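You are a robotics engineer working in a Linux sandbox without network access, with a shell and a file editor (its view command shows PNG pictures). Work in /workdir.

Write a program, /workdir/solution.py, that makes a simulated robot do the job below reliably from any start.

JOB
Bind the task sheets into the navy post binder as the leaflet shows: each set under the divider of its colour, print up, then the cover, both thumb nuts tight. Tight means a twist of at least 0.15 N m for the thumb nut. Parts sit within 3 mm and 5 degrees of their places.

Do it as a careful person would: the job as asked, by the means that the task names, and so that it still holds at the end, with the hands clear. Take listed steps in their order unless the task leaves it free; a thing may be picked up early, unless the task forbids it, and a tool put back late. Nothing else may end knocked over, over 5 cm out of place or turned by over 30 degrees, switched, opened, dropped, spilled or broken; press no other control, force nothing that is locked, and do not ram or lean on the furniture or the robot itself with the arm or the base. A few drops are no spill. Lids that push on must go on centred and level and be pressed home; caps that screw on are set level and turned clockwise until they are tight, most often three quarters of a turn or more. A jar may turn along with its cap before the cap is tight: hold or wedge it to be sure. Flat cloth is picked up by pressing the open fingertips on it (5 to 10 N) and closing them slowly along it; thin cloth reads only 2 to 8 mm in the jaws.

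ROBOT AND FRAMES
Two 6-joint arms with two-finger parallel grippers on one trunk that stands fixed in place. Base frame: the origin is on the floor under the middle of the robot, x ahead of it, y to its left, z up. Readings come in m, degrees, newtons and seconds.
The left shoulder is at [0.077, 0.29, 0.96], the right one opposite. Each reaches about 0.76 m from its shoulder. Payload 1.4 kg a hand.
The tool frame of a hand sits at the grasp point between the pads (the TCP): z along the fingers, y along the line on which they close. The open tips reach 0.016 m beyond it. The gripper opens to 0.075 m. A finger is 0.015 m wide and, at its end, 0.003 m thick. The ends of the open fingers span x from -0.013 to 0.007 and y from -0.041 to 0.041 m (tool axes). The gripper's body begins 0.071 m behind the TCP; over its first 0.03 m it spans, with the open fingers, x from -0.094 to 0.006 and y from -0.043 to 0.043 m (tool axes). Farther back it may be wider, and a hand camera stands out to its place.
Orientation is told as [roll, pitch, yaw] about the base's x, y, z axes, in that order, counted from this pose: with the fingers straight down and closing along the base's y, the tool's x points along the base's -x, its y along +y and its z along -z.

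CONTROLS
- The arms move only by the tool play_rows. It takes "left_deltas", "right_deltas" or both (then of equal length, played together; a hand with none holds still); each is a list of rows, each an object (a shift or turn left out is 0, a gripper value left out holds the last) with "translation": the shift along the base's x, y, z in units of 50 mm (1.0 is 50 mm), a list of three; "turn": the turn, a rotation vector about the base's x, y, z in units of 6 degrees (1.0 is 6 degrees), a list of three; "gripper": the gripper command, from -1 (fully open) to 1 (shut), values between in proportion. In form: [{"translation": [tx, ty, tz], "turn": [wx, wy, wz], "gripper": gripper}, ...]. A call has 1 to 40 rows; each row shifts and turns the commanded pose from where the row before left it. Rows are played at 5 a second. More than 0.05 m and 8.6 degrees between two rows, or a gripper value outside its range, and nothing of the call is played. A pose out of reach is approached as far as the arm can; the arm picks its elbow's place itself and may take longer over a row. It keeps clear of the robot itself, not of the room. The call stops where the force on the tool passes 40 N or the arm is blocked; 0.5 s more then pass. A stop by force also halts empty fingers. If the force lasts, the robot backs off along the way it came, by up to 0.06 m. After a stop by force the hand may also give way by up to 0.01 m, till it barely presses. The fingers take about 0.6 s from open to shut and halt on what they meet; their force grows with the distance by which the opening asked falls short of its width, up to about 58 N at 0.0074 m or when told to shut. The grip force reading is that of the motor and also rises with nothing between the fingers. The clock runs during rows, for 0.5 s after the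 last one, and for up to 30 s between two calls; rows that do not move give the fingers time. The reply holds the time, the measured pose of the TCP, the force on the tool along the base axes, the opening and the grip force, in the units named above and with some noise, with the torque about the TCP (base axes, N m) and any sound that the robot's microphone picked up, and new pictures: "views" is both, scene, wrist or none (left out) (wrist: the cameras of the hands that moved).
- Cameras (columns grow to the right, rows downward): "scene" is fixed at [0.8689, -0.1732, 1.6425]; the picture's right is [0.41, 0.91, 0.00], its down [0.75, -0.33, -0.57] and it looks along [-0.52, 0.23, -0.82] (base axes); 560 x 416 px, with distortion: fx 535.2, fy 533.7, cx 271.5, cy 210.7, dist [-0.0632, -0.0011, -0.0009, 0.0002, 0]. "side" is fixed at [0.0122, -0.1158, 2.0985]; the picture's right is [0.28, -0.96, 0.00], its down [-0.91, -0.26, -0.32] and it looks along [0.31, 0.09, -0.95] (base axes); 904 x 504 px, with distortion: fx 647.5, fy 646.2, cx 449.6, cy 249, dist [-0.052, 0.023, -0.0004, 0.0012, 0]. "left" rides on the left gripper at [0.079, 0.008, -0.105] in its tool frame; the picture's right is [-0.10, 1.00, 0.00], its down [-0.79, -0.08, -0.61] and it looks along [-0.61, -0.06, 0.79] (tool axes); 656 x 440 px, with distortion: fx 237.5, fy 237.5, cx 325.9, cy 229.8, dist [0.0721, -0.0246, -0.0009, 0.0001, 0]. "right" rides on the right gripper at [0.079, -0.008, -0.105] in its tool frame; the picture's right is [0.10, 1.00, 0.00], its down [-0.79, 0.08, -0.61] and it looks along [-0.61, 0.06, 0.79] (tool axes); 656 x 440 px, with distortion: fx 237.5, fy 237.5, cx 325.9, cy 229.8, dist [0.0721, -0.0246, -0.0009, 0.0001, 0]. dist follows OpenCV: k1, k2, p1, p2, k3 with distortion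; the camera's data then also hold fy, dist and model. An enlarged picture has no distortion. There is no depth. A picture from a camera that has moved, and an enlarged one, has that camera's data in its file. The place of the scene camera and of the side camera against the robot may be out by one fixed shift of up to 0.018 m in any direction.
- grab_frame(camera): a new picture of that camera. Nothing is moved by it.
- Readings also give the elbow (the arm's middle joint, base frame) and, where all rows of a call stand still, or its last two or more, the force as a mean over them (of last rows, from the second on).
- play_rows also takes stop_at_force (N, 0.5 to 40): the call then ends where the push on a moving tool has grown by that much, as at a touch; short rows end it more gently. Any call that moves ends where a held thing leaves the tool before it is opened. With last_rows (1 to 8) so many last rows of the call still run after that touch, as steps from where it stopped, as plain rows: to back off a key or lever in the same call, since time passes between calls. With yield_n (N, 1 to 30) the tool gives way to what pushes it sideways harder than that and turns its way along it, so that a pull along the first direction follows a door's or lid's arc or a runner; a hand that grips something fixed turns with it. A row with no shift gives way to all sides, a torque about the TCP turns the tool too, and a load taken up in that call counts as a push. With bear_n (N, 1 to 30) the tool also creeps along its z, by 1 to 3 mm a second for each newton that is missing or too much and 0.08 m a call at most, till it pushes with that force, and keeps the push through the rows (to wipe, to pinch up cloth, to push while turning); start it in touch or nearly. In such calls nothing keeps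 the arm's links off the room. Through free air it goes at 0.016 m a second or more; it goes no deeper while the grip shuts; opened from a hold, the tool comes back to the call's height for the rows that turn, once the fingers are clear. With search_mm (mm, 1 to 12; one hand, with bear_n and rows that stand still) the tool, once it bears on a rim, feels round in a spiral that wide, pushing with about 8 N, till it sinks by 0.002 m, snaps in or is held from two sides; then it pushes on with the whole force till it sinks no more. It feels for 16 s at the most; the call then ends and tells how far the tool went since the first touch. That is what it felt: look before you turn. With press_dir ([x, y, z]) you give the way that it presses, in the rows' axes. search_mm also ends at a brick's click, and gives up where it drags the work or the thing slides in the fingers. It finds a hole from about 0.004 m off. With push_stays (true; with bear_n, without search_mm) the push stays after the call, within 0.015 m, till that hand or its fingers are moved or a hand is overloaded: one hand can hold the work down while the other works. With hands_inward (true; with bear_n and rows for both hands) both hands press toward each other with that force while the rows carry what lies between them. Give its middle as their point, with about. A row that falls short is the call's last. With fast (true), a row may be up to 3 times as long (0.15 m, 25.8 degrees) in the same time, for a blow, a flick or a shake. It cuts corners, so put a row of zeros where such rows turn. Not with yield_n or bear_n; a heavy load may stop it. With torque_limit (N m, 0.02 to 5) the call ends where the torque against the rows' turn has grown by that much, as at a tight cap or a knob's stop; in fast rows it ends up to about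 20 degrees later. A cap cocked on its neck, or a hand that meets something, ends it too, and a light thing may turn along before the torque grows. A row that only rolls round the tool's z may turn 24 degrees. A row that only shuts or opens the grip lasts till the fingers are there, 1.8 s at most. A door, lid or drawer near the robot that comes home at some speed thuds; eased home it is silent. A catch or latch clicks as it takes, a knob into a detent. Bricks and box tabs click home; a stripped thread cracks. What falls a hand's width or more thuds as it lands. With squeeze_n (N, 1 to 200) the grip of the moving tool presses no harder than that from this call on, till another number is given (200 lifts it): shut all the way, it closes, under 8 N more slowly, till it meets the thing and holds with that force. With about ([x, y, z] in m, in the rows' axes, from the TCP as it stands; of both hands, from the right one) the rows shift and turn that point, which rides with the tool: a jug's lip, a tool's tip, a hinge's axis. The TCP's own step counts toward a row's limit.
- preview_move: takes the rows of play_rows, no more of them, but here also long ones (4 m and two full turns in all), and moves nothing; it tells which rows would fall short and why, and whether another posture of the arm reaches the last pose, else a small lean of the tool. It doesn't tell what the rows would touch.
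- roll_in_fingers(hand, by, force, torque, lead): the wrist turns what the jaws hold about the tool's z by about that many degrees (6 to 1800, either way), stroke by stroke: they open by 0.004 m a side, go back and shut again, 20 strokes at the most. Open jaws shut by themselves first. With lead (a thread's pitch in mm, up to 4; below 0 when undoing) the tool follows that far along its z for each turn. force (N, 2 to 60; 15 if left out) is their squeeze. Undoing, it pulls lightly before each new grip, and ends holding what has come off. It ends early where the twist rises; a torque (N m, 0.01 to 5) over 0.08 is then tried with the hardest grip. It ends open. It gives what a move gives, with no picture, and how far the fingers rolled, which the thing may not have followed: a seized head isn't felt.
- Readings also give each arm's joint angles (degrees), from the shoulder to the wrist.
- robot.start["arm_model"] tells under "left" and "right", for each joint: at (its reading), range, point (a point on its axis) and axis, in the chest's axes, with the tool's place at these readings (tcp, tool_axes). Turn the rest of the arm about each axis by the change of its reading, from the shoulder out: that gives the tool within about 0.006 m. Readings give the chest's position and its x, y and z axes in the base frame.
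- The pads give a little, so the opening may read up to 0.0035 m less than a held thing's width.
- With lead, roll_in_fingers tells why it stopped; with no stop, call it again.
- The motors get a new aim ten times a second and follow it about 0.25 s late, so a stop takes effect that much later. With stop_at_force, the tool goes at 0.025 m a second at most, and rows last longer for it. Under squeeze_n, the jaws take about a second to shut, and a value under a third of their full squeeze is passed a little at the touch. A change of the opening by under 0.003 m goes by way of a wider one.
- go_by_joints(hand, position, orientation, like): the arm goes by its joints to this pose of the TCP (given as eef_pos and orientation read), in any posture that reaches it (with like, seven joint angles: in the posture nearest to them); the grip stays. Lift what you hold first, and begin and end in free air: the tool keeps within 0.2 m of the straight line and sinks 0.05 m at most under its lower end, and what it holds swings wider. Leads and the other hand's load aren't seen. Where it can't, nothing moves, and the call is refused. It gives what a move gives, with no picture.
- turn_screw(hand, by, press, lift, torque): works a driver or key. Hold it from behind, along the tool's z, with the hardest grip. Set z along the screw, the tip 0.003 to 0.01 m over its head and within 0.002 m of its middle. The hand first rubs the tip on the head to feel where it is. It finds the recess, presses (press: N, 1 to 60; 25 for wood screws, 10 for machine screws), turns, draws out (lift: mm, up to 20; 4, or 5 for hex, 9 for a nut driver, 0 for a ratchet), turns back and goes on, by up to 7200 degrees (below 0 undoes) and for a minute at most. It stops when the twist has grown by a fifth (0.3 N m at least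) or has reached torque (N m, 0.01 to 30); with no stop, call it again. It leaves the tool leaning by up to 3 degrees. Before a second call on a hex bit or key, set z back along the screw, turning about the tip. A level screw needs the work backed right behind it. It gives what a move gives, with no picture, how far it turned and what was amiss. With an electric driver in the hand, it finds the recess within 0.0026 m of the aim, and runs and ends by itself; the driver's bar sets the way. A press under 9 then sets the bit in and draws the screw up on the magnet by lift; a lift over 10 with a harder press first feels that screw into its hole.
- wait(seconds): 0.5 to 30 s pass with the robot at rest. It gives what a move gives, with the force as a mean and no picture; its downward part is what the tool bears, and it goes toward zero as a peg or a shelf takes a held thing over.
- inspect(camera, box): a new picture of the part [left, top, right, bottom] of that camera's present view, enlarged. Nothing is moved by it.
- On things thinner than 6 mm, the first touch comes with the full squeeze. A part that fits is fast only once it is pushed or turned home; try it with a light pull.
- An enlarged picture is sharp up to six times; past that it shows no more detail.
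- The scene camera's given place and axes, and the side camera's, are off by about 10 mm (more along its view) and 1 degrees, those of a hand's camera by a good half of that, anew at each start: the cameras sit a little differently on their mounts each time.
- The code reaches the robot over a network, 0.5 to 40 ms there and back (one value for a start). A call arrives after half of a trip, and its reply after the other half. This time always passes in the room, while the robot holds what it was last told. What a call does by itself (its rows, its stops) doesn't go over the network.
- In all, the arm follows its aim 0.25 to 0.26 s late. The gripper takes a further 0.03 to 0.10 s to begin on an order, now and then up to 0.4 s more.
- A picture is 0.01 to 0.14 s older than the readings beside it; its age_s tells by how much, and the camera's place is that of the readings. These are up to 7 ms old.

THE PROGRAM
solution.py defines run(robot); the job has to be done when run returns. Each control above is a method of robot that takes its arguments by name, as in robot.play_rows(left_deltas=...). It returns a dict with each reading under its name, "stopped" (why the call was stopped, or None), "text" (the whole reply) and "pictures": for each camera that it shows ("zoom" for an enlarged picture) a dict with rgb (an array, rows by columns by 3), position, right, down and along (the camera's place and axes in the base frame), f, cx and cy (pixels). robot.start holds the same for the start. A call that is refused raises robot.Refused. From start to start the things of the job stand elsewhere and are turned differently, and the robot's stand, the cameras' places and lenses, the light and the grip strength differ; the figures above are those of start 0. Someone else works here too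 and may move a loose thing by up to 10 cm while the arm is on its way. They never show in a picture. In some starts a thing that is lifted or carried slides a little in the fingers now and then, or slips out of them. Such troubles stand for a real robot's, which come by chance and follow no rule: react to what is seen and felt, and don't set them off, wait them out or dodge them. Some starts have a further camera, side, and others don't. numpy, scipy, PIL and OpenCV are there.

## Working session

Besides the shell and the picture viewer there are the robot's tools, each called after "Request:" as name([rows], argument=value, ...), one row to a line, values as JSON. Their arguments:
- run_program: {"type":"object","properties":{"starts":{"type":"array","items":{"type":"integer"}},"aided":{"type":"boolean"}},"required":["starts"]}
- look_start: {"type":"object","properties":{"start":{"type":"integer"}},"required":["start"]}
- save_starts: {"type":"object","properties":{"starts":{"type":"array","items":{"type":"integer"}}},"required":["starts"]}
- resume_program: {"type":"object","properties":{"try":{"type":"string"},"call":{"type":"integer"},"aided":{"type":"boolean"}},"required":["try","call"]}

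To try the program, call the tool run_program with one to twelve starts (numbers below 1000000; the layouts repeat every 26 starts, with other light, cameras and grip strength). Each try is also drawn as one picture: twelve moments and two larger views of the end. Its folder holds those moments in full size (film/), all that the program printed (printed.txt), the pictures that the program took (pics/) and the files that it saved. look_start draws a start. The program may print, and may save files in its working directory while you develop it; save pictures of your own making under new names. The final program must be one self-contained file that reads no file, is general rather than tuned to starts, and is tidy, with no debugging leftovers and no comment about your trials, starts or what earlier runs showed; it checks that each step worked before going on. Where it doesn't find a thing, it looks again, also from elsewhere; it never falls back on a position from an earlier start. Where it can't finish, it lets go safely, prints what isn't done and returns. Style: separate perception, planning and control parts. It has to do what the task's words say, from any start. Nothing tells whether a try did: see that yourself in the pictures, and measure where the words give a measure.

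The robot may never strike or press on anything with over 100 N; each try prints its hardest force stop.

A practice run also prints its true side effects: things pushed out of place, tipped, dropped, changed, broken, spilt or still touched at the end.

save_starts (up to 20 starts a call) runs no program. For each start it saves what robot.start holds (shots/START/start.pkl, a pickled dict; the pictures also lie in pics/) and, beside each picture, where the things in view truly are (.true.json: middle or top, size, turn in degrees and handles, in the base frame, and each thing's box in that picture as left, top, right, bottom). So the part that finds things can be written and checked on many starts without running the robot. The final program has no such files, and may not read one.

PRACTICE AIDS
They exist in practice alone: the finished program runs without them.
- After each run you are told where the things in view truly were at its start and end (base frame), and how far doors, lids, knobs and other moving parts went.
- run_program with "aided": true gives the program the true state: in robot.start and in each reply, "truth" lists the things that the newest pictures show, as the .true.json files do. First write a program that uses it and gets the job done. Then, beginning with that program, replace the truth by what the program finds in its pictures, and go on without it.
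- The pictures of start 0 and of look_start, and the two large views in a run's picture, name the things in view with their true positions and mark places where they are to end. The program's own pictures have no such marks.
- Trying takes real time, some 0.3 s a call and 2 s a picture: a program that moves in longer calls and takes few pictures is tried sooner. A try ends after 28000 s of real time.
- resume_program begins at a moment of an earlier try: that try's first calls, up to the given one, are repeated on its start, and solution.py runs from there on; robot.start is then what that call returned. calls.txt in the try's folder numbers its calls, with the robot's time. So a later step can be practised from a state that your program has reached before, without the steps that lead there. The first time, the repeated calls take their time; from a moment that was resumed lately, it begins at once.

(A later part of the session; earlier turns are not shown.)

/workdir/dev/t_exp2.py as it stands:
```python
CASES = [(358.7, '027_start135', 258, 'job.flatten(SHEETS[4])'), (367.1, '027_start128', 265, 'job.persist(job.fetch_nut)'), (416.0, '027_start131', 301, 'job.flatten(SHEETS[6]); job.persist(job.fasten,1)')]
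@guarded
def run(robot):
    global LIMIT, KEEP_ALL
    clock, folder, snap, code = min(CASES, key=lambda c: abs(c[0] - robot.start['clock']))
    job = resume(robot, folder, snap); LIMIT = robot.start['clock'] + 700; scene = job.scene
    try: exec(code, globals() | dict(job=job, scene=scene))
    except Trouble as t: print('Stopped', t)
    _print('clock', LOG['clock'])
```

```bash
cd /workdir/dev/src; sed -n 330,650p 70_job.py
```

```text
        """Look for a sheet where it was last, where the fixed cameras see it, then along the desk."""
        scene, eyes = self.scene, self.eyes
        before = scene.pose(sheet.name)
        last = (before @ sheet.middle)[:3, 3]
        for hand in self.hands.values():
            hand.open(max(hand.opening, SHEET_OPENING))
        scene.fallen = []
        self.rest(self.right)
        if abs(move(inverse(scene.pose("sorter")), last)[1] - sheet.slot) < 0.03 and self.in_slot(sheet):
            return
        self.rest(self.left)
        for yaw, y in ((0, None), (-30, None), (30, None), (0, 0.35), (-30, 0.1), (0, -0.25)):
            point = eyes.hint(sheet.name) if y is None else np.array([(scene.front + scene.back) / 2, y, DESK_Z])
            point = np.r_[last[:2], DESK_Z] if point is None else point
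            hand = self.left if point[1] > scene.pose("sorter")[1, 3] - 0.05 else self.right
            self.rest(self.hands[OTHER[hand.name]])
            if self.look_at(hand, point, distance=0.32, yaws=(yaw, yaw - 25, yaw + 25, yaw - 50, yaw + 50)):
                if eyes.find_fallen(hand.name, sheet, before):
                    return
        if not self.in_slot(sheet):
            raise Trouble(f"the {sheet.name} is not to be found")

    def in_slot(self, sheet):
        """See whether a sheet has dropped back into its slot."""
        scene, last = self.scene, self.scene.pose(sheet.name)
        self.belief.place(sheet.name, sheet.in_sorter, IN_SLOT + spread((2 * MM, 0.02, 2 * MM), 2 * DEG), "sorter")
        scene.filed.append(sheet)
        self.look_at(self.right, move(scene.pose(sheet.name), [0.1, 0, 0]))
        if self.eyes.sheet("right", sheet, self.eyes.look("right"), share=0.7):
            return True
        scene.filed.remove(sheet)
        self.belief.place(sheet.name, last, spread(0.05, 30 * DEG))
        self.rest(self.right)
        return False

    def prop_sheet(self, sheet):
        """Pinch a sheet that lies flat between a hole and its short edge, and draw its spine onto the posts' tips."""
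        hand, scene, eyes = self.left, self.scene, self.eyes
        grasp, steps = pinch_stroke(scene, sheet, prop_way(scene, sheet))
        if grasp is None:
            raise Trouble(f"the {sheet.name} lies out of reach")

        def tool(height):
            return face_up(scene.pose(sheet.name)) @ shift(0, 0, height) @ grasp

        hole = POSTS[int(grasp[1, 3] > 0)]
        self.rest(self.right)
        hand.open(pinch_width(sheet) + 0.007)
        hand.go_to(tool(0.04))
        for height in (0.012, 0.003):
            around = move(face_up(scene.pose(sheet.name)), hole + grid([-0.02, 0.02], [-0.02, 0.02], [0, 0.02]))
            if not eyes.fallen("left", sheet, around):
                raise Trouble(f"the {sheet.name} is not where it was")
            hand.slide(tool(height))
        hand.settle(tool(0.002), move(inverse(grasp), hole), within=0.4 * MM, tries=6)
        hand.slide(tool(-0.005), speed=0.02)
        if not hand.shut(pinch_width(sheet) - 3 * MM, pinch_width(sheet) + 2 * MM, PINCH_SQUEEZE):
            raise Trouble(f"the fingertip missed the hole of the {sheet.name}")
        way = prop_way(scene, sheet)
        hand.try_slide(*[pose @ grasp for pose in way[:steps]], speed=0.05)
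        holes = (hand.pose @ inverse(grasp))[:3, 3]
        rests = DESK_Z + POST_TOP + 0.006 if steps >= len(way) else scene.support(holes)
        hand.try_slide(shift(0, 0, rests + sheet.thickness - holes[2]) @ hand.pose, speed=0.03)
        hand.open(FULL_OPENING)
        self.belief.place(sheet.name, hand.pose @ inverse(grasp), spread(0.02, 10 * DEG))
        hand.rise(0.04)

    def take_hold(self, hand, sheet, grasp):
        if not hand.shut(sheet.thickness - 1.7 * MM, sheet.thickness + 1.5 * MM):
            raise Trouble(f"the fingers missed the {sheet.name}")
        self.belief.place(sheet.name, inverse(grasp), spread((4 * MM, 4 * MM, 1 * MM), 2 * DEG), hand.name)
        self.scene.held[hand.name] = sheet.name

    def lift_sheet(self, sheet, pick):
        """Get a finger under an edge of a fallen sheet, hinge the sheet up into the jaws and lift it."""
        hand, scene = self.hands[pick.hand], self.scene
        self.rest(self.hands[OTHER[pick.hand]])
        hand.open(pick.opening)
        hand.go_to(scene.pose(sheet.name) @ pick.beside)
        if not self.eyes.fallen(hand.name, sheet):
            raise Trouble(f"the {sheet.name} is not where it was")
        lies = scene.pose(sheet.name)
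        hand.settle(lies @ between(pick.beside, pick.under, 0.45), within=1 * MM)
        hand.slide(lies @ pick.under, speed=0.04)
        hand.settle(lies @ pick.under, within=1.5 * MM, tries=2)
        hand.shut(squeeze=20)
        scene.fallen = []
        hand.slide(lies @ pick.raised, speed=0.04)
        self.take_hold(hand, sheet, pick.grasp)
        hand.slide(*sheet_exit(scene, hand.name))

    def hand_over(self, sheet, giver):
        scene, taker = self.scene, self.hands[OTHER[giver.name]]
        pose, grasp = meeting(scene, sheet, giver.name, taker_grasps(sheet, taker.name))
        self.rest(taker)
        taker.open(HANDOVER_OPENING)
        giver.go_to(pose @ scene.pose(giver.name, sheet.name))
        if self.look_at(taker, (scene.pose(sheet.name) @ sheet.middle)[:3, 3], distance=0.25):
            self.eyes.carried_sheet(taker.name, sheet, self.eyes.look(taker.name), 6 * MM)
        taker.go_to(scene.pose(sheet.name) @ grasp @ shift(0, 0, -0.07))
        taker.slide(scene.pose(sheet.name) @ grasp)
        taker.settle(scene.pose(sheet.name) @ grasp, within=1.5 * MM)
        self.take_hold(taker, sheet, grasp)
        giver.open(HANDOVER_OPENING)
        giver.slide(giver.pose @ shift(0, 0, -0.05))

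    # ----- the nuts -----

    def fasten(self, post):
        scene = self.scene
        if post not in scene.screwed:
            name = scene.held["left"] or self.fetch_nut()
            self.seat_nut(name, post)
        self.tight.discard(post)
        self.tighten(post)
        self.tight.add(post)

    def nut_places(self):
        """Where to look for a nut: where one was seen, where the fixed cameras suggest, then along the desk."""
        scene, eyes = self.scene, self.eyes
        yield from sorted((scene.pose(name)[:3, 3] for name in scene.loose_nuts()), key=lambda point: point[0] - point[1])
        for hand in self.hands.values():
            self.rest(hand)
        spots = [spot for camera in eyes.fixed for spot in eyes.nut_spots(camera, eyes.look(camera)[0])]
        yield from (point for score, point in sorted(spots, key=lambda spot: -spot[0])[:3] if score > 0.7)
        for y in scene.pose("sorter")[1, 3] + np.array([0.17, -0.2, 0.35, 0.0, 0.6]):
            yield np.array([(scene.front + scene.back) / 2, y, DESK_Z])

    def find_nut(self):
        """A loose nut that has just been seen, the hand that is to take it, and its grasp."""
        scene, eyes = self.scene, self.eyes
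        for point in self.nut_places():
            for hand in (self.left, self.right)[::1 if point[1] > -0.1 else -1]:
                self.rest(self.hands[OTHER[hand.name]])
                if self.look_at(hand, point, distance=0.25):
                    break
            for name in scene.loose_nuts():
                if np.linalg.norm((scene.pose(name)[:3, 3] - point)[:2]) < 0.03:
                    scene.nuts.remove(name)
            pictures = eyes.look(hand.name)
            eyes.sorter(hand.name, pictures)
            for name in eyes.find_nuts(hand.name, pictures[0], near=point):
                if pick := nut_pick(scene, name):
                    return name, self.hands[pick[0]], pick[1]
        raise Trouble("no loose thumb nut is to be found within reach")

    def fetch_nut(self):
        """Get a nut into the left hand, if need be by way of a place where that hand can take it squarely."""
        scene = self.scene
        for _ in range(6):
            if scene.held["right"]:
                self.set_down_nut(self.right)
            name, hand, grasp = self.find_nut()
            self.rest(self.hands[OTHER[hand.name]])
            if not self.pick_nut(hand, name, grasp):
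                continue
            seen = self.see_held_nut(hand, self.eyes.look(hand.name, self.eyes.round_nut(name)))
            if seen and hand is self.left and fit_to_screw(scene.pose("left", name)):
                return name
            self.set_down_nut(hand)
        raise Trouble("a thumb nut cannot be picked up")

    def pick_nut(self, hand, name, grasp):
        """Returns False if the nut does not lie as was thought."""
        scene, eyes = self.scene, self.eyes
        hand.open(NUT_OPENING)
        hand.go_to(scene.pose(name) @ grasp @ shift(0, 0, -NUT_APPROACH))
        for back in (0.018, 0.0):
            if not eyes.nut(hand.name, name):
                hand.rise(0.03)
                return False
            hand.slide(scene.pose(name) @ grasp @ shift(0, 0, -back))
        hand.settle(scene.pose(name) @ grasp, within=1 * MM)
        if not hand.shut(0.019, 0.026):
            raise Trouble("the fingers missed the thumb nut")
        self.belief.place(name, inverse(grasp), spread(2 * MM, (4 * DEG, 4 * DEG, 0)), hand.name)
        scene.held[hand.name] = name
        hand.rise(0.04)
        return True

    def see_held_nut(self, hand, pictures):
        name = self.scene.held[hand.name]
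        for sigma in (1.0, 4.0):
            self.belief.loosen(name, sigma * spread(1 * MM, (1.5 * DEG, 1.5 * DEG, 0)))
            if self.eyes.nut(hand.name, name, pictures):
                return True
        return False

    def set_down_nut(self, hand):
        scene, name = self.scene, self.scene.held[hand.name]
        place = nut_stop(scene, hand.name, name)
        hand.go_to(shift(0, 0, 0.04) @ place @ scene.pose(hand.name, name))
        self.see_held_nut(hand, self.eyes.look(hand.name))
        hand.slide(shift(0, 0, 0.006) @ place @ scene.pose(hand.name, name))
        hand.slide(shift(0, 0, -0.003) @ place @ scene.pose(hand.name, name), speed=0.03)
        hand.open(NUT_OPENING)
        self.belief.hang(name, None, spread(0.006, (3 * DEG, 3 * DEG, 0)))
        hand.slide(hand.pose @ shift(0, 0, -NUT_APPROACH))

    def nut_miss(self, name, post):
        """Where a nut's foot is from a post's tip, in the binder's axes."""
        return move(self.scene.pose(name, "binder"), [0, 0, -NUT_HEIGHT / 2]) - POSTS[post] - [0, 0, POST_TOP]

    def seat_nut(self, name, post):
        """Lower the carried nut onto a post and give it a first turn."""
        hand, scene, eyes = self.left, self.scene, self.eyes
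        angles = nut_stroke(scene, name, scene.pose("binder") @ nut_on_post(post, 0), scene.pose("left", name), 160 * DEG)

        def tool(height, aside=0.0):
            nut = scene.pose("binder") @ nut_on_post(post, height) @ turn(0, 0, angles[0])
            pose = nut @ scene.pose("left", name)
            return shift(*-aside * unit(pose[:3, 0] * [1, 1, 0])) @ pose

        def seated():
            pictures = eyes.look("left", eyes.round_nut(name))
            self.belief.loosen("binder", spread((1.5 * MM, 1.5 * MM, 0), (0, 0, 1 * DEG)))
            self.belief.loosen("left play", JOINT_PLAY / 2)
            seen = self.see_held_nut(hand, pictures) and eyes.binder("left", pictures)
            miss = self.nut_miss(name, post) if seen else np.ones(3)
            return miss[2] < -1.7 * MM and np.linalg.norm(miss[:2]) < 2 * MM

        hand.go_to(tool(0.04, 0.008))
        for _ in range(4):
            hand.slide(tool(0.022, 0.008))
            around = grid([-0.018, 0.018], [-0.018, 0.018], [-0.018, 0.032])
            pictures = eyes.look("left", move(scene.pose("binder") @ nut_on_post(post, 0), around))
            if not (self.see_held_nut(hand, pictures) and fit_to_screw(scene.pose("left", name))):
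                self.set_down_nut(hand)
                raise Trouble("the thumb nut does not sit well in the hand")
            if not (eyes.binder("left", pictures) and eyes.posts("left", pictures)):
                self.find(hand, "binder")
                raise Trouble("the post is not where it was")
            hand.slide(tool(0.008))
            pressed = 0
            for _ in range(20):
                miss = self.nut_miss(name, post)
                aside, height = np.linalg.norm(miss[:2]), miss[2]
                if height < -2.8 * MM or pressed > 3:
                    break
                sink = height > 4 * MM or aside < 0.7 * MM or height < -1 * MM
                pressed += bool(sink and height < 1 * MM)
                hand.slide(between(hand.pose, tool(height - 3 * MM * sink), 0.75))
            if seated():
                scene.screwed[post] = name
                return self.stroke(post, angles, scene.pose(name)[:3, 3], press=2 * MM)
            hand.rise(0.015)
        raise Trouble("the thumb nut does not go onto its post")

    def stroke(self, post, angles, home, press=0.0):
        """Turn the gripped nut about its own axis and let it go. Returns the angle at which it got tight, or None."""
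        hand, name = self.left, self.scene.screwed[post]
        axis, start = self.scene.pose(name)[:3, 3], hand.pose
        place = nut_on_post(post, self.nut_miss(name, post)[2])
        drift = np.clip(home - axis, -5 * MM, 5 * MM) * [1, 1, 0] - [0, 0, press]
        poses = [shift(*axis + share * drift) @ turn(0, 0, angle - angles[0]) @ shift(*-axis) @ start
                 for share, angle in zip(np.linspace(0, 1, len(angles)), angles)]
        try:
            stopped = hand.try_slide(*poses[1:], speed=0.3, torque_limit=TIGHTENING)
        finally:
            self.belief.place(name, place, spread((0.3 * MM, 0.3 * MM, 1 * MM), (1 * DEG, 1 * DEG, 0)), "binder")
            self.belief.loosen("binder", spread((3 * MM, 3 * MM, 0), (0, 0, 5 * DEG)))
            hand.open(STROKE_OPENING)
        if stopped and "torque" not in stopped:
            raise Trouble(f"the left hand was {stopped}")
        return (np.pi / 4 - yaw_of(hand.pose @ inverse(start))) % (2 * np.pi) - np.pi / 4 if stopped else None

    def tighten(self, post):
        """Turn a nut stroke by stroke until it is down on the cover and stops a fresh stroke at once."""
        hand, scene = self.left, self.scene
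        name = scene.screwed[post]
        home = scene.pose(name)[:3, 3]
        hand.open(STROKE_OPENING)

        def tool(angle):
            return shift(*scene.pose(name)[:3, 3]) @ nut_grasp(angle, STROKE_TILT)

        for _ in range(24):
            angles = nut_stroke(scene, name, shift(*scene.pose(name)[:3, 3]), nut_grasp(0, STROKE_TILT), 200 * DEG)
            angle = np.mean(angles) + wrap(yaw_of(hand.pose @ FINGERS_DOWN) - np.mean(angles))
            if np.linalg.norm((hand.pose - tool(angle))[:3, 3]) < 0.015:
                hand.slide(*map(tool, np.linspace(angle, angles[0], 12)[1:]), speed=0.3)
            else:
                hand.rise(0.03)
                hand.go_to(shift(0, 0, 0.035) @ tool(angles[0]))
                self.see_screwed_nut(post)
                hand.slide(tool(angles[0]))
            self.see_screwed_nut(post)
            hand.settle(tool(angles[0]), within=1.2 * MM)
            if not hand.shut(0.019, 0.026):
                raise Trouble("the fingers missed the thumb nut")
            turned = self.stroke(post, angles, home)
            if turned is not None and turned < 35 * DEG:
                self.see_screwed_nut(post)
                if self.nut_miss(name, post)[2] + POST_TOP - POST_COLLAR - stack_top(scene.bound) > 2.8 * MM:
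                    raise Trouble("the thumb nut sticks above the cover")
                return hand.rise(0.05)
        raise Trouble("the thumb nut does not get tight")

    def see_screwed_nut(self, post):
        scene, name = self.scene, self.scene.screwed[post]
        pictures = self.eyes.look("left")
        if not self.eyes.binder("left", pictures):
            self.left.rise(0.05)
            self.find(self.left, "binder")
            raise Trouble("the binder is not where it was")
        if not (self.eyes.nut("left", name, pictures) or self.eyes.nut("left", name)):
            del scene.screwed[post]
            self.belief.hang(name, None, spread(0.01, 10 * DEG))
            raise Trouble("the thumb nut is not on its post")


def run(robot):
    job = Job(robot)
    try:
        job.do()
    except (Trouble, robot.Refused) as trouble:
        print(f"Stopped: {trouble}.")
    job.finish()
    print("Not done: " + "; ".join(job.undone()) + "." if job.undone() else "The binder is complete.")
```

```bash
cd /workdir/dev; cat m.py; cat t13.py; grep -n "27[0-9] \|29[0-9] " ../runs/029_start128/calls.txt | cut -c1-260 | head -40; ls ../runs/029_start128 ../runs/029_start128/m
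```

```text
import sys,glob; from dbg import *
run=glob.glob(f'/workdir/runs/{sys.argv[1]}*')[0]
ims=[cv2.imread(f'{run}/m/{n}.jpg') for n in sys.argv[2:]]
tiles=[]
for n,im in zip(sys.argv[2:],ims):
    cv2.putText(im,n,(4,18),0,0.6,(0,255,255),2)
    k=max(1,round(im.shape[1]/656)); w=im.shape[1]//k; tiles+=[im[:,i*w:(i+1)*w] for i in range(k)]
montage(tiles,2 if len(tiles)<5 else 3,'/workdir/out/a.jpg',1,656 if len(tiles)<5 else 520)
from bench import *
run=runs('027_start128')[0]
for n in snaps(run,'fasten')[1:4]:
    job=job_at(run,n); sc=job.scene; name='thumb nut 1'; nut=sc.pose(name); print('nut',fmt(nut),nut[:3,2], 'in sorter',fmt(sc.pose(name,'sorter'))[:3],sc.pose(name,'sorter')[:3,2])
    h,g=nut_pick(sc,name); pose=nut@g; print(h,'grasp in nut',fmt(g),'tool z',pose[:3,2],'tool y',pose[:3,1])
    for op in (NUT_OPENING,0.025):
        for side in (-1,1):
            tips=move(pose,[[0.005,side*(op/2+.0015),TIP_Z],[-0.0085,side*(op/2+.0015),TIP_Z]]); print('  ',op,side,(move(inverse(sc.pose('sorter')),tips)*1e3).round(1).tolist())
    room=Room(sc,h,without=[name],opening=NUT_OPENING,alone=True); print('  clear',room.hand_clearance(pose),nut_ease(room,pose))
270:270 381.7 s play_rows
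271:271 381.8 s grab_frame
272:272 381.8 s inspect
273:273 383.5 s play_rows
274:274 383.5 s grab_frame
275:275 383.6 s inspect
276:276 384.9 s play_rows
277:277 385.6 s play_rows
278:278 386.4 s play_rows
279:279 387.1 s play_rows
290:290 408.7 s grab_frame
291:291 408.7 s inspect
292:292 410.0 s play_rows
293:293 410.7 s play_rows
294:294 411.5 s play_rows
295:295 412.2 s play_rows
296:296 413.0 s play_rows
297:297 413.9 s play_rows
298:298 415.5 s play_rows
299:299 415.5 s grab_frame
../runs/029_start128:
calls.txt
film
film.png
log.txt
m
pics
printed.txt
solution.py

../runs/029_start128/m:
75.jpg
76.jpg
77.jpg
78.jpg
79.jpg
80.jpg
81.jpg
```

```bash
cd /workdir/dev/src; cat 50_plan.py; sed -n 1,223p 00_head.py
```

```text
# =============================================================================================
# Planning
# =============================================================================================

JOINT_MARGIN = np.array([4, 4, 14, 4, 12, 4]) * DEG
TRANSIT_CLEARANCE = 20 * MM
ARM_GAP = 15 * MM       # the arms keep this much farther from each other than from things


def upright(x, y, z, yaw=0.0, tilt=0.0, lean=0.0):
    """A tool pose with the fingers down, tilted away from its camera's side, leant to the left, then turned."""
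    return shift(x, y, z) @ turn(0, 0, yaw) @ turn(lean, 0, 0) @ FINGERS_DOWN @ turn(0, -tilt, 0)


class Room:
    """The free room of one arm, as the scene stands now. Joint angles are true ones."""

    def __init__(self, scene, hand, without=(), opening=None, empty=False, alone=False):
        self.arm = scene.belief.arms[hand]
        self.here = scene.belief.true_joints(hand)
        self.error = self.here - scene.belief.joints[hand]
        self.opening = scene.belief.opening[hand] if opening is None else opening
        self.load = None if empty else scene.load(hand)
        self.solids = scene.solids(without)
        self.other = None if alone else scene.balls(OTHER[hand])
        self.front, self.back, self.margin = scene.front, scene.back, JOINT_MARGIN

    def slack(self, joints):
        return self.arm.slack(joints - self.error, self.margin)

    def clearance(self, joints):
        centres, radii = arm_balls(self.arm, joints, self.opening, self.load)
        gap = np.min([(box_distance(centres, pose, box) - radii).min(-1) for pose, box in self.solids], 0)
        if self.other is not None:
            gap = np.minimum(gap, ball_gap(centres, radii, *self.other) - ARM_GAP)
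        if self.load is not None:
            load = centres[..., -len(self.load):, :]
            apart = np.linalg.norm(load[..., None, :] - centres[..., None, :6, :], axis=-1)
            over_desk = load[..., 0].mean(-1) - self.front - 0.01
            gap = np.minimum(gap, np.minimum((apart - radii[:6]).min((-1, -2)), over_desk))
        return gap

    def reach(self, pose, near=None, clearance=None):
        """Joint angles for a tool pose, or None if it is out of reach or has less than that clearance."""
        joints = self.arm.solve(pose, near)
        if joints is None or self.slack(joints) < 0 or (clearance is not None and self.clearance(joints) < clearance):
            return None
        return joints

    def hand_clearance(self, pose, opening):
        balls = hand_balls(opening)
        return min((box_distance(move(pose, balls[:, :3]), *solid) - balls[:, 3]).min() for solid in self.solids)

    def visit(self, poses, near=None, partly=False):
        """Joint angles for poses that lie near each other; None, or those of the first ones, if one is out of reach."""
        path = []
        for pose in poses:
            near = self.reach(pose, near)
            if near is None:
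                return np.array(path) if partly else None
            path.append(near)

    def ease(self, poses):
        """From 1 up if the arm is at ease at all these poses in the air, below zero if one cannot be had."""
        path = self.visit(poses)
        if path is None:
            return -1.0
        return min(self.slack(path).min() / (12 * DEG), (self.clearance(path).min() - 0.015) / 0.025)

    def extent(self, poses, clearance, near=None):
        """How many of a run of poses the arm gets through, and from 0 to 1 how far it keeps from its limits."""
        path = self.visit(poses, near, partly=True)
        count = int(np.argmax(np.r_[self.clearance(path) < clearance, True])) if len(path) else 0
        return count, min(1.0, self.slack(path[:count]).min() / (10 * DEG)) if count else 0.0

    def line(self, poses, near=None, clearance=None):
        """Joint angles along straight ways through poses, or None."""
        path = [self.reach(poses[0], near)]
        for start, end in zip(poses, poses[1:]):
            step = to_step(inverse(start) @ end)
            count = int(max(np.linalg.norm(step[:3]) / 0.012, np.linalg.norm(step[3:]) / (5 * DEG))) + 1
            for i in range(1, count + 1):
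                if path[-1] is not None:
                    path.append(self.reach(between(start, end, i / count), path[-1]))
        if path[-1] is None or (clearance is not None and self.clearance(np.array(path)).min() < clearance):
            return None

    def route(self, goal):
        """A way through free air to the goal's joint angles: straight if it can be, else by random trees."""
        ends = np.array([self.here, goal])
        at_ends, slack = self.clearance(ends) - 2 * MM, min(0.0, self.slack(ends).min() - 1e-3)

        def free(a, b):
            steps = np.linspace(a, b, int(np.abs(b - a).max() / (2 * DEG)) + 2)
            for part in (steps[::-4], steps):
                eased = (at_ends + 0.06 * np.linalg.norm(part[:, None] - ends, axis=2)).min(1)
                if (self.clearance(part) < np.minimum(TRANSIT_CLEARANCE, eased)).any():
                    return False
            return self.slack(b) >= slack

        path = ends if free(*ends) else shortened(tree_search(ends, free), free)
        return path if self.load is None else self.lowered(path, free)

    def lowered(self, path, free):
        """Bend a way so that the load keeps low and over the middle of the desk."""
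        def price(joints):
            load = (self.arm.forward(joints) @ np.r_[self.load[:, :3].mean(0), 1])[..., :3]
            return (0.15 + load[..., 2] - DESK_Z + 1.5 * np.abs(load[..., 0] - (self.front + self.back) / 2)
                    + 12 * np.maximum(0, 2 * TRANSIT_CLEARANCE - self.clearance(joints)))

        path = np.vstack([np.linspace(a, b, int(np.abs(b - a).max() / (25 * DEG)) + 2)[:-1]
                          for a, b in zip(path, path[1:])] + [path[-1]])
        prices, rng = price(path), np.random.default_rng(0)
        for sigma, i in itertools.product(np.geomspace(9, 3, 10) * DEG, range(1, len(path) - 1)):
            tries = np.vstack([path[i], (2 * path[i] + path[i - 1] + path[i + 1]) / 4 + sigma * rng.normal(size=(20, 6)),
                               path[i] + sigma * rng.normal(size=(20, 6))])
            own = price(tries)
            costs = sum(np.linalg.norm(tries - path[j], axis=1) ** 1.5 * (own + prices[j]) for j in (i - 1, i + 1))
            for k in np.argsort(costs)[:3]:
                if k == 0 or (free(path[i - 1], tries[k]) and free(tries[k], path[i + 1])):
                    path[i], prices[i] = tries[k], own[k]
                    break
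        return path


def tree_search(ends, free):
    """Grow a random tree from each end until they meet."""
    rng = np.random.default_rng(0)
    trees = [[(ends[0], None)], [(ends[1], None)]]
    for attempt in range(1500):
        aim = ends[0] + rng.random() * (ends[1] - ends[0]) + rng.normal(size=6) * rng.uniform(8, 35) * DEG
        own, other = trees[attempt % 2], trees[1 - attempt % 2]
        parent = min(own, key=lambda node: np.linalg.norm(node[0] - aim))
        step = aim - parent[0]
        joints = parent[0] + step * min(1.0, 25 * DEG / np.linalg.norm(step))
        if not free(parent[0], joints):
            continue
        own.append((joints, parent))
        partner = min(other, key=lambda node: np.linalg.norm(node[0] - joints))
        if free(joints, partner[0]):
            path = branch(own[-1])[::-1] + branch(partner)
            return path if attempt % 2 == 0 else path[::-1]
    raise Trouble("no free way for the arm")


def ball_gap(centres, radii, other_centres, other_radii):
    squares = (np.square(centres).sum(-1)[..., None] + np.square(other_centres).sum(-1)
               - 2 * centres @ other_centres.T)
    return (np.sqrt(np.maximum(squares, 0)) - radii[:, None] - other_radii).min((-1, -2))


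def branch(node):
    return [node[0]] + (branch(node[1]) if node[1] else [])


def shortened(path, free):
    for _ in range(2):
        points = [a + (b - a) * share for a, b in zip(path, path[1:]) for share in (0, 0.5)] + [path[-1]]
        path, at = [points[0]], 0
        while at < len(points) - 1:
            at = next((i for i in range(len(points) - 1, at + 1, -1) if free(points[at], points[i])), at + 1)
            path.append(points[at])


GAZE = unit(np.array([0.0, -0.32, 1.0]))     # in a hand camera's frame: clear of the fingers


def viewpoints(scene, hand, point, distance=0.27, yaws=(0, -25, 25, -50, 50, -75, 75), tilts=(0, 12, 24, 36)):
    """Joint angles, the likeliest first, at which a hand's camera has a point in view above the fingers."""
    room = Room(scene, hand)
    in_tool = move(scene.pose(f"{hand} camera", hand), distance * GAZE)
    ways = itertools.product(yaws, tilts)
    for yaw, tilt in sorted(ways, key=lambda way: abs(way[0] - yaws[0]) + 2 * way[1] + 50 * scene.whim()):
        joints = room.reach(upright(*point, yaw * DEG, tilt * DEG) @ shift(*-in_tool), clearance=TRANSIT_CLEARANCE)
        if joints is not None:
            yield joints


"""Binds the task sheets into the navy post binder.

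The left hand turns the binder by one of its posts so that it faces the right arm, then holds
its camera over the posts. The right hand takes each sheet from the sorter, brings its holes
over the posts under that camera and lowers it. The left hand screws on the thumb nuts.

Parts: the work, geometry, kinematics, estimation, perception, planning, control, the job.
Lengths are in metres, angles in radians, poses are 4 x 4 matrices.
"""
import functools
import itertools
from contextlib import suppress
from dataclasses import dataclass

import cv2
import numpy as np
from scipy.ndimage import gaussian_filter1d
from scipy.spatial.transform import Rotation

MM = 1e-3
DEG = np.pi / 180
HANDS = ("left", "right")
OTHER = {"left": "right", "right": "left"}


class Trouble(Exception):
    """A step did not work."""


class Slipped(Trouble):
    """What a hand carried has left its fingers."""


# =============================================================================================
# The work
#
# A sheet's frame lies midway between its holes, in its middle plane: x to the fore edge, y to
# the top of the page, z out of the print. The binder's frame has the same axes and lies on the
# desk between the posts. The sorter's frame lies on the desk under its middle, x along the slots.
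# =============================================================================================

DESK_Z = 0.75
PLATE = (np.array([-0.018, -0.110, 0.0]), np.array([0.152, 0.110, 0.0033]))
POSTS = np.array([[0.0, -0.04, 0.0], [0.0, 0.04, 0.0]])
POST_RADIUS, POST_COLLAR, POST_TOP = 0.0025, 0.0011, 0.0344
POST_BOX = np.array([[-POST_RADIUS, -POST_RADIUS, 0], [POST_RADIUS, POST_RADIUS, POST_TOP]])
THREAD_FOOT, TIP_RADIUS = 0.0254, 0.0015     # a post narrows at a ledge, and has a flat top
HOLE_RADIUS = 0.00325
NUT_RADIUS, NUT_HEIGHT = 0.0125, 0.014
NUT_FACE, NUT_HUB, NUT_BORE = 0.0121, 0.0075, 0.00284   # radii
NUT_WHEEL = 0.010                            # the height of the knurled wheel, which stands on the hub
NUT_BOX = (-np.array([NUT_RADIUS, NUT_RADIUS, NUT_HEIGHT / 2]), np.array([NUT_RADIUS, NUT_RADIUS, NUT_HEIGHT / 2]))
SORTER_BASE = (np.array([-0.105, -0.135, 0.0]), np.array([0.105, 0.135, 0.006]))
SORTER_WALLS = (np.array([-0.062, -0.122, 0.0]), np.array([0.062, 0.078, 0.052]))
BEAM = (np.array([-0.2, -0.43, 0.82]), np.array([0.16, 0.43, 0.89]))     # carries the arms
TRUNK = (np.array([-0.2, -0.436, 0.0]), BEAM[1] + 0.006)                 # the arms keep out of this
LEAFLET_LEAN, LEAFLET_TOP, CLUTTER_TOP = 20 * DEG, 1.02, 0.86            # what stands at the desk's rear


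@dataclass(frozen=True)
class Sheet:
    name: str
    colour: str
    slot: float             # across the sorter
    thickness: float
    spine: float = -0.012   # x of the two long edges
    fore: float = 0.136
    half_length: float = 0.105
    tab: tuple = ()         # y from, y to

    @property
    def body(self):
        half = self.thickness / 2
        return (np.array([self.spine, -self.half_length, -half]),
                np.array([self.fore, self.half_length, half]))

    @property
    def middle(self):
        return shift((self.spine + self.fore) / 2, 0, 0)

    @property
    def boxes(self):
        if not self.tab:
            return [self.body]
        half = self.thickness / 2
        return [self.body, (np.array([self.fore, self.tab[0], -half]),
                            np.array([self.fore + 0.014, self.tab[1], half]))]

    @property
    def in_sorter(self):
        """Its pose in the sorter: spine down, print to the left."""
        axes = np.array([[0.0, 1.0, 0.0], [0.0, 0.0, 1.0], [1.0, 0.0, 0.0]])
        return frame(axes, [0.0, self.slot, SORTER_BASE[1][2] - self.spine])


# In the order of the leaflet, from the bottom up.
SHEETS = (
    Sheet("yellow task sheet set", "pale yellow", -0.0230, 0.0045),
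    Sheet("yellow divider", "yellow", -0.1150, 0.002, tab=(-0.10, -0.04)),
    Sheet("pink task sheet set", "pale pink", -0.0850, 0.0045),
    Sheet("pink divider", "pink", 0.0710, 0.002, tab=(-0.03, 0.03)),
    Sheet("blue task sheet set", "pale blue", 0.0390, 0.0045),
    Sheet("blue divider", "blue", -0.0530, 0.002, tab=(0.04, 0.10)),
    Sheet("navy binder cover", "navy", 0.0080, 0.003, spine=-0.018, fore=0.152, half_length=0.110),
)


SHEET_NAMED = {sheet.name: sheet for sheet in SHEETS}


def stack_top(count):
    """Height over the desk of the binder with so many sheets in it."""
    return PLATE[1][2] + sum(sheet.thickness for sheet in SHEETS[:count])


def bound_pose(index, hang=0.0):
    """Pose of a sheet in the binder's frame. It rests on its fore edge, and its holes may hang so far up the posts."""
    sheet = SHEETS[index]
    return (shift(sheet.fore, 0, stack_top(index) + sheet.thickness / 2) @ turn(0, (POST_COLLAR + hang) / sheet.fore, 0)
            @ shift(-sheet.fore, 0, 0))


def hinge_step(index, hang):
    return to_step(inverse(bound_pose(index)) @ bound_pose(index, hang))


# =============================================================================================
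# Geometry
# =============================================================================================

def frame(axes=None, origin=(0.0, 0.0, 0.0)):
    pose = np.eye(4)
    if axes is not None:
        pose[:3, :3] = axes
    pose[:3, 3] = origin
    return pose


def shift(x, y, z):
    return frame(None, (x, y, z))


def turn(x, y, z):
    """The turn given by a rotation vector."""
    return frame(cv2.Rodrigues(np.array([x, y, z], float))[0])


def on_desk(x, y, yaw):
    return shift(x, y, DESK_Z) @ turn(0, 0, yaw)


def inverse(pose):
    return frame(pose[:3, :3].T, -pose[:3, :3].T @ pose[:3, 3])


def to_pose(step):
    """A shift and a rotation vector, six numbers, as a pose."""
    return shift(*step[:3]) @ turn(*step[3:])


def to_poses(steps):
    poses = np.tile(np.eye(4), steps.shape[:-1] + (1, 1))
    poses[..., :3, :3] = Rotation.from_rotvec(steps[..., 3:].reshape(-1, 3)).as_matrix().reshape(poses[..., :3, :3].shape)
    poses[..., :3, 3] = steps[..., :3]
    return poses


def to_step(pose):
    return np.r_[pose[:3, 3], Rotation.from_matrix(pose[:3, :3]).as_rotvec()]


def move(pose, points):
    return np.asarray(points) @ pose[:3, :3].T + pose[:3, 3]


def yaw_of(pose):
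    return np.arctan2(pose[1, 0], pose[0, 0])


def wrap(angle):
    return (angle + np.pi) % (2 * np.pi) - np.pi


def unit(vectors):
    return vectors / np.maximum(np.linalg.norm(vectors, axis=-1, keepdims=True), 1e-12)


def corners(box):
    return np.array(list(itertools.product(*zip(*box))))


def box_distance(points, pose, box):
    """Distance of points from a box, below zero inside it."""
    local = move(inverse(pose), points)
    beyond = np.maximum(box[0] - local, local - box[1])
    return np.linalg.norm(np.maximum(beyond, 0), axis=-1) + np.minimum(beyond.max(-1), 0)


def between(start, end, share):
    """A pose on the straight way from one to another."""
    twist = Rotation.from_matrix(end[:3, :3] @ start[:3, :3].T).as_rotvec()
    return frame(turn(*share * twist)[:3, :3] @ start[:3, :3], start[:3, 3] + share * (end[:3, 3] - start[:3, 3]))


def grid(*axes):
    return np.stack(np.meshgrid(*axes, indexing="ij"), -1).reshape(-1, len(axes))


def outline(box, margin=0.0, counts=(8, 10)):
    """Points (x, y) round a box as seen from above."""
    low, high = box[0][:2] - margin, box[1][:2] + margin
    shares = grid(*(np.linspace(0, 1, count) for count in counts))
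    return low + (high - low) * shares[np.abs(shares - 0.5).max(1) == 0.5]


PLATE_MIDDLE = shift(*(PLATE[0] + PLATE[1]) / 2 * [1, 1, 0])


def spread(shift_sigma, turn_sigma):
    """Six standard deviations of a pose, each triple given whole or as one number."""
    return np.r_[np.broadcast_to(shift_sigma, 3), np.broadcast_to(turn_sigma, 3)]
```

```bash
cd /workdir/dev; export OMP_NUM_THREADS=1 OPENBLAS_NUM_THREADS=1; python3 m.py 029_start128 76 77 79 80; cat bench.py; cat hook.py; cat exp.py
```

```text
from dbg import *
import os, re
import functools
@functools.cache
def pic_files(run):
    calls=[int(l.split()[0]) for l in open(f'{run}/calls.txt') if 'grab_frame' in l or 'inspect' in l]
    files=sorted((f for f in glob.glob(f'{run}/pics/*.png') if not os.path.basename(f).startswith('000_')),key=lambda f:int(os.path.basename(f).split('_')[0]))
    return dict(zip(calls,files))
def pic_data(run,n):
    f=pic_files(run)[n]; d=json.load(open(f[:-4]+'.json')); d['rgb']=cv2.imread(f)[...,::-1].copy(); return f.split('_')[-1][:-4],d
class Replay:
    """Hands out the recorded pictures, from call n on."""
    def __init__(s,run,n=1,start=None): s.run=run; s.n=n; s.start=start or pickle.load(open(f'{run}/snap/start.pkl','rb'))
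    def _next(s,**a): k,d=pic_data(s.run,s.n); s.n+=1; return {'pictures':{k:d}}
    grab_frame=inspect=_next
    class Refused(Exception): pass
def set_state(job,sc,b):
    job.belief.__dict__.update({k:v for k,v in b.items() if k!='arms'}); job.scene.__dict__.update({k:v for k,v in sc.items() if k!='belief'}); job.scene.filed=[s for s in SHEETS if s.name in sc['filed']]; job.scene.fallen=[s for s in SHEETS if s.name in sc.get('fallen',())]
def job_at(run,call):
    sc,b,wood,hands,_,_,more=pickle.load(open(f'{run}/snap/{call}.pkl','rb')); job=Job(Replay(run,call+1)); set_state(job,sc,b); job.eyes.wood=wood; return job
def snaps(run,name): return [int(l.split()[0]) for l in open(f'{run}/log.txt') if l.strip().endswith('snap '+name)]
def runs(p): return sorted(glob.glob(f'/workdir/runs/{p}*'))
# ---- development only ----
import sys, os, pickle, time
np.set_printoptions(linewidth=200, suppress=True, precision=2)
def fmt(T): s = to_step(T); return np.r_[s[:3] * 1e3, s[3:] / DEG].round(1)
LOG = dict(n=0, truth={}, calls=0, clock=0.0, depth=0)
_print = print
def say(*a):
    with open('log.txt', 'a') as f: _print(f"{LOG['calls']:4d} {LOG['clock']:6.1f} " + ' ' * LOG['depth'], *a, file=f)
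def print(*a): _print(*a); say('PRINT', *a)
def overlay(pic, shape, pose, screen):
    im = (255 * (pic.rgb[..., ::-1] / 255.) ** (1 / 1.3)).astype(np.uint8).copy()
    p = Probe(pic, shape, pose, screen, 6)
    if p.count:
        f, s = p.nearest(np.zeros(p.count), 1.2)
        for u, ff, ss in zip(p.pixels, f, s):
            cv2.circle(im, tuple((u * 16).astype(int)), 9, (0, 255, 0) if abs(ff) < 1.2 and ss > 0.06 else (0, 0, 255), -1, cv2.LINE_AA, 4)
    return im
_fit, _measure = fit_shape, Eyes.measure
def fit_shape(pictures, shape, guess, cov, screen, *a, **k):
    f = _fit(pictures, shape, guess, cov, screen, *a, **k); LOG['last'] = (pictures, shape, guess, cov, screen, f); LOG.setdefault('first', (guess, cov)); return f
def pack(pictures): return [dict(rgb=p.rgb.astype(np.uint8), f=p.focal[0], fy=p.focal[1], cx=p.centre[0], cy=p.centre[1], dist=p.distortion) for p in pictures]
def state_of(scene):
    return (scene.__dict__ | {'belief': None, 'filed': [s.name for s in scene.filed], 'fallen': [s.name for s in scene.fallen]}, scene.belief.__dict__ | {'arms': None})
def measure(self, hand, name, *a, **k):
    LOG.pop('first', None); before = self.scene.pose(name, hand + ' camera'); state = pickle.dumps(state_of(self.scene))
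    seen = _measure(self, hand, name, *a, **k); pictures, shape, guess, cov, screen, f = LOG['last']; n = LOG['n'] = LOG['n'] + 1
    say(f'm{n} {hand} {name}: {bool(seen)} {f.share:.2f} {f.strength:.2f} {f.count} d', fmt(inverse(before) @ f.pose))
    os.makedirs('m', exist_ok=True)
    cv2.imwrite(f'm/{n}.jpg', np.hstack([np.pad(overlay(p, shape, f.pose, screen), ((0, 80), (0, 0), (0, 0)))[:440] for p in pictures]), [1, 85])
    if not seen or KEEP_ALL:
        pickle.dump(dict(hand=hand, name=name, pics=pack(pictures), wood=pictures[0].wood, guess=LOG['first'][0], cov=LOG['first'][1], screen=(screen.boxes, screen.centres, screen.radii), pose=f.pose, seen=seen, share=f.share, state=state), open(f'm/{n}.pkl', 'wb'))
    return seen
Eyes.measure = measure
KEEP_ALL = False
LIMIT = 1500
class Spy:
    def __init__(s, robot): s.robot = robot; s.start = robot.start; s.Refused = robot.Refused; s.note(robot.start)
    def note(s, r):
        LOG['clock'] = r.get('clock', LOG['clock']); LOG['reply'] = r if 'left_eef_pos' in r else LOG.get('reply')
        for t in r.get('truth') or []: LOG['truth'].setdefault(t['name'], []).append(t)
    def __getattr__(s, k):
        def call(**a):
            r = getattr(s.robot, k)(**a); LOG['calls'] += 1; s.note(r)
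            if LOG['clock'] > LIMIT: raise RuntimeError('limit')
            if r.get('stopped'): say('STOP', k, r['stopped'][:200])
            if r.get('sound'): say('SOUND', r['sound'])
            return r
        return call
def short(x): return (x.hand, fmt(x.grasp).tolist(), round(x.opening, 3)) if isinstance(x, Pick) else tuple(map(short, x)) if isinstance(x, tuple) else round(float(x), 3) if isinstance(x, float) else 'pic' if isinstance(x, Picture) else getattr(x, 'name', None) or (np.round(x, 3).tolist() if isinstance(x, np.ndarray) and x.size <= 3 else '.' if isinstance(x, (np.ndarray, list)) else x)
def trace(cls, name, after=None):
    f = getattr(cls, name)
    def g(self, *a, **k):
        say('>', name, *map(short, a)); LOG['depth'] += 1
        try:
            r = f(self, *a, **k)
            if r is not None or after: say('=', short(r), after(self, *a) if after else '')
            return r
        except Trouble as t: say('!', t); raise
        finally: LOG['depth'] -= 1
    g.__name__ = name; setattr(cls, name, g)
for _n in [n for n in vars(Job) if not n.startswith('_') and n not in 'do persist rest undone hole_miss nut_miss steer see_binder see_held_nut see_sheet see_screwed_nut'.split()]: trace(Job, _n)
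for _n in 'find_sorter find_binder hint top_sheet'.split(): trace(Eyes, _n)
_find_nuts = Eyes.find_nuts
def find_nuts(self, *a, **k):
    for n in _find_nuts(self, *a, **k): say('found', n, fmt(self.scene.pose(n))[:3], 'tilt', round(np.arccos(self.scene.pose(n)[2, 2]) / DEG)); yield n
Eyes.find_nuts = find_nuts
trace(Eyes, 'desk')
def true_now(name): t = LOG['truth'].get(name, [{}])[-1]; return [t.get(k) for k in ('centre', 'yaw', 'tilt')]
trace(Eyes, 'find_fallen', lambda e, h, s, _: f"{fmt(e.scene.pose(s.name) @ s.middle)} true {true_now(s.name)}")
_spot = Eyes.spot
def spot(self, camera, name, picture):
    r = _spot(self, camera, name, picture); say('spot', camera, name, round(r[0][0], 2), fmt(r[0][1]))
    if name in SHEET_NAMED:
        os.makedirs('m', exist_ok=True); pickle.dump(dict(camera=camera, name=name, pic=pack([picture])[0], wood=picture.wood, state=pickle.dumps(state_of(self.scene)), true=true_now(name), got=r[0]), open(f"m/spot{LOG['calls']}.pkl", 'wb'))
    return r
Eyes.spot = spot
trace(Hand, 'shut', lambda h, *a: f'{h.name} {h.opening * 1e3:.1f}')
_hole_miss, _nut_miss = Job.hole_miss, Job.nut_miss
def hole_miss(self, sheet): m = _hole_miss(self, sheet); say('holes', (m * 1e3).round(1).tolist(), 'F', LOG['reply']['right_ft_force']); return m
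def nut_miss(self, name, post): m = _nut_miss(self, name, post); say('nut', (m * 1e3).round(1), 'F', LOG['reply']['left_ft_force'], 'T', LOG['reply']['left_wrist_torque']); return m
Job.hole_miss, Job.nut_miss = hole_miss, nut_miss
def snapshot(job, name):
    os.makedirs('snap', exist_ok=True)
    if not os.path.exists('snap/start.pkl'): pickle.dump(dict(job.eyes.robot.start), open('snap/start.pkl', 'wb'))
    pickle.dump((*state_of(job.scene), job.eyes.wood, {h: x.command for h, x in job.hands.items()}, LOG['calls'], LOG['n'], {k: v for k, v in job.__dict__.items() if k not in 'scene belief eyes hands left right'.split()}), open(f"snap/{LOG['calls']}.pkl", 'wb')); say('snap', name)
def restore(robot, folder, call):
    sc, b, wood, hands, LOG['calls'], LOG['n'], more = pickle.load(open(f'{folder}/snap/{call}.pkl', 'rb')); now = robot.start; robot.start = pickle.load(open(f'{folder}/snap/start.pkl', 'rb')); job = Job(robot)
    job.belief.__dict__.update({k: v for k, v in b.items() if k != 'arms'}); job.scene.__dict__.update({k: v for k, v in sc.items() if k != 'belief'}); job.scene.filed = [s for s in SHEETS if s.name in sc['filed']]; job.scene.fallen = [s for s in SHEETS if s.name in sc.get('fallen', ())]; job.eyes.wood = wood; job.__dict__.update(more)
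    for h, c in hands.items(): job.hands[h].command = c
    if 'left_eef_pos' in now: job.belief.take_readings(now)
    return job
def snapping(cls, name):
    f = getattr(cls, name)
    def g(self, *a, **k): snapshot(self, name); return f(self, *a, **k)
    g.__name__ = name; setattr(cls, name, g)
for _n in 'bind_sheet fasten tighten seat_nut finish find_sheet prop_sheet lift_sheet hand_over'.split(): snapping(Job, _n)
_run = run
def run(robot):
    try: _run(Spy(robot))
    except Exception:
        import traceback; say(traceback.format_exc()); _print(traceback.format_exc().splitlines()[-1])
    _print('calls', LOG['calls'], 'clock', LOG['clock'])
# usage: exp.py run:snap:code ...
import sys,glob,subprocess
C=[]
for a in sys.argv[1:]:
    r,n,code=a.split(':',2); f=glob.glob(f'/workdir/runs/{r}*')[0]
    t=[float(l.split()[1]) for l in open(f+'/log.txt') if l.split()[0]==n and 'snap' in l][0]; C.append((t,f.split('/')[-1],int(n),code))
open('/workdir/dev/t_exp2.py','w').write(open('/workdir/dev/t_exp.py').read().replace('CASELIST',repr(C)))
subprocess.run('python3 build.py hook.py t_lib.py t_exp2.py',shell=True,cwd='/workdir/dev'); print([c[:3] for c in C])
```

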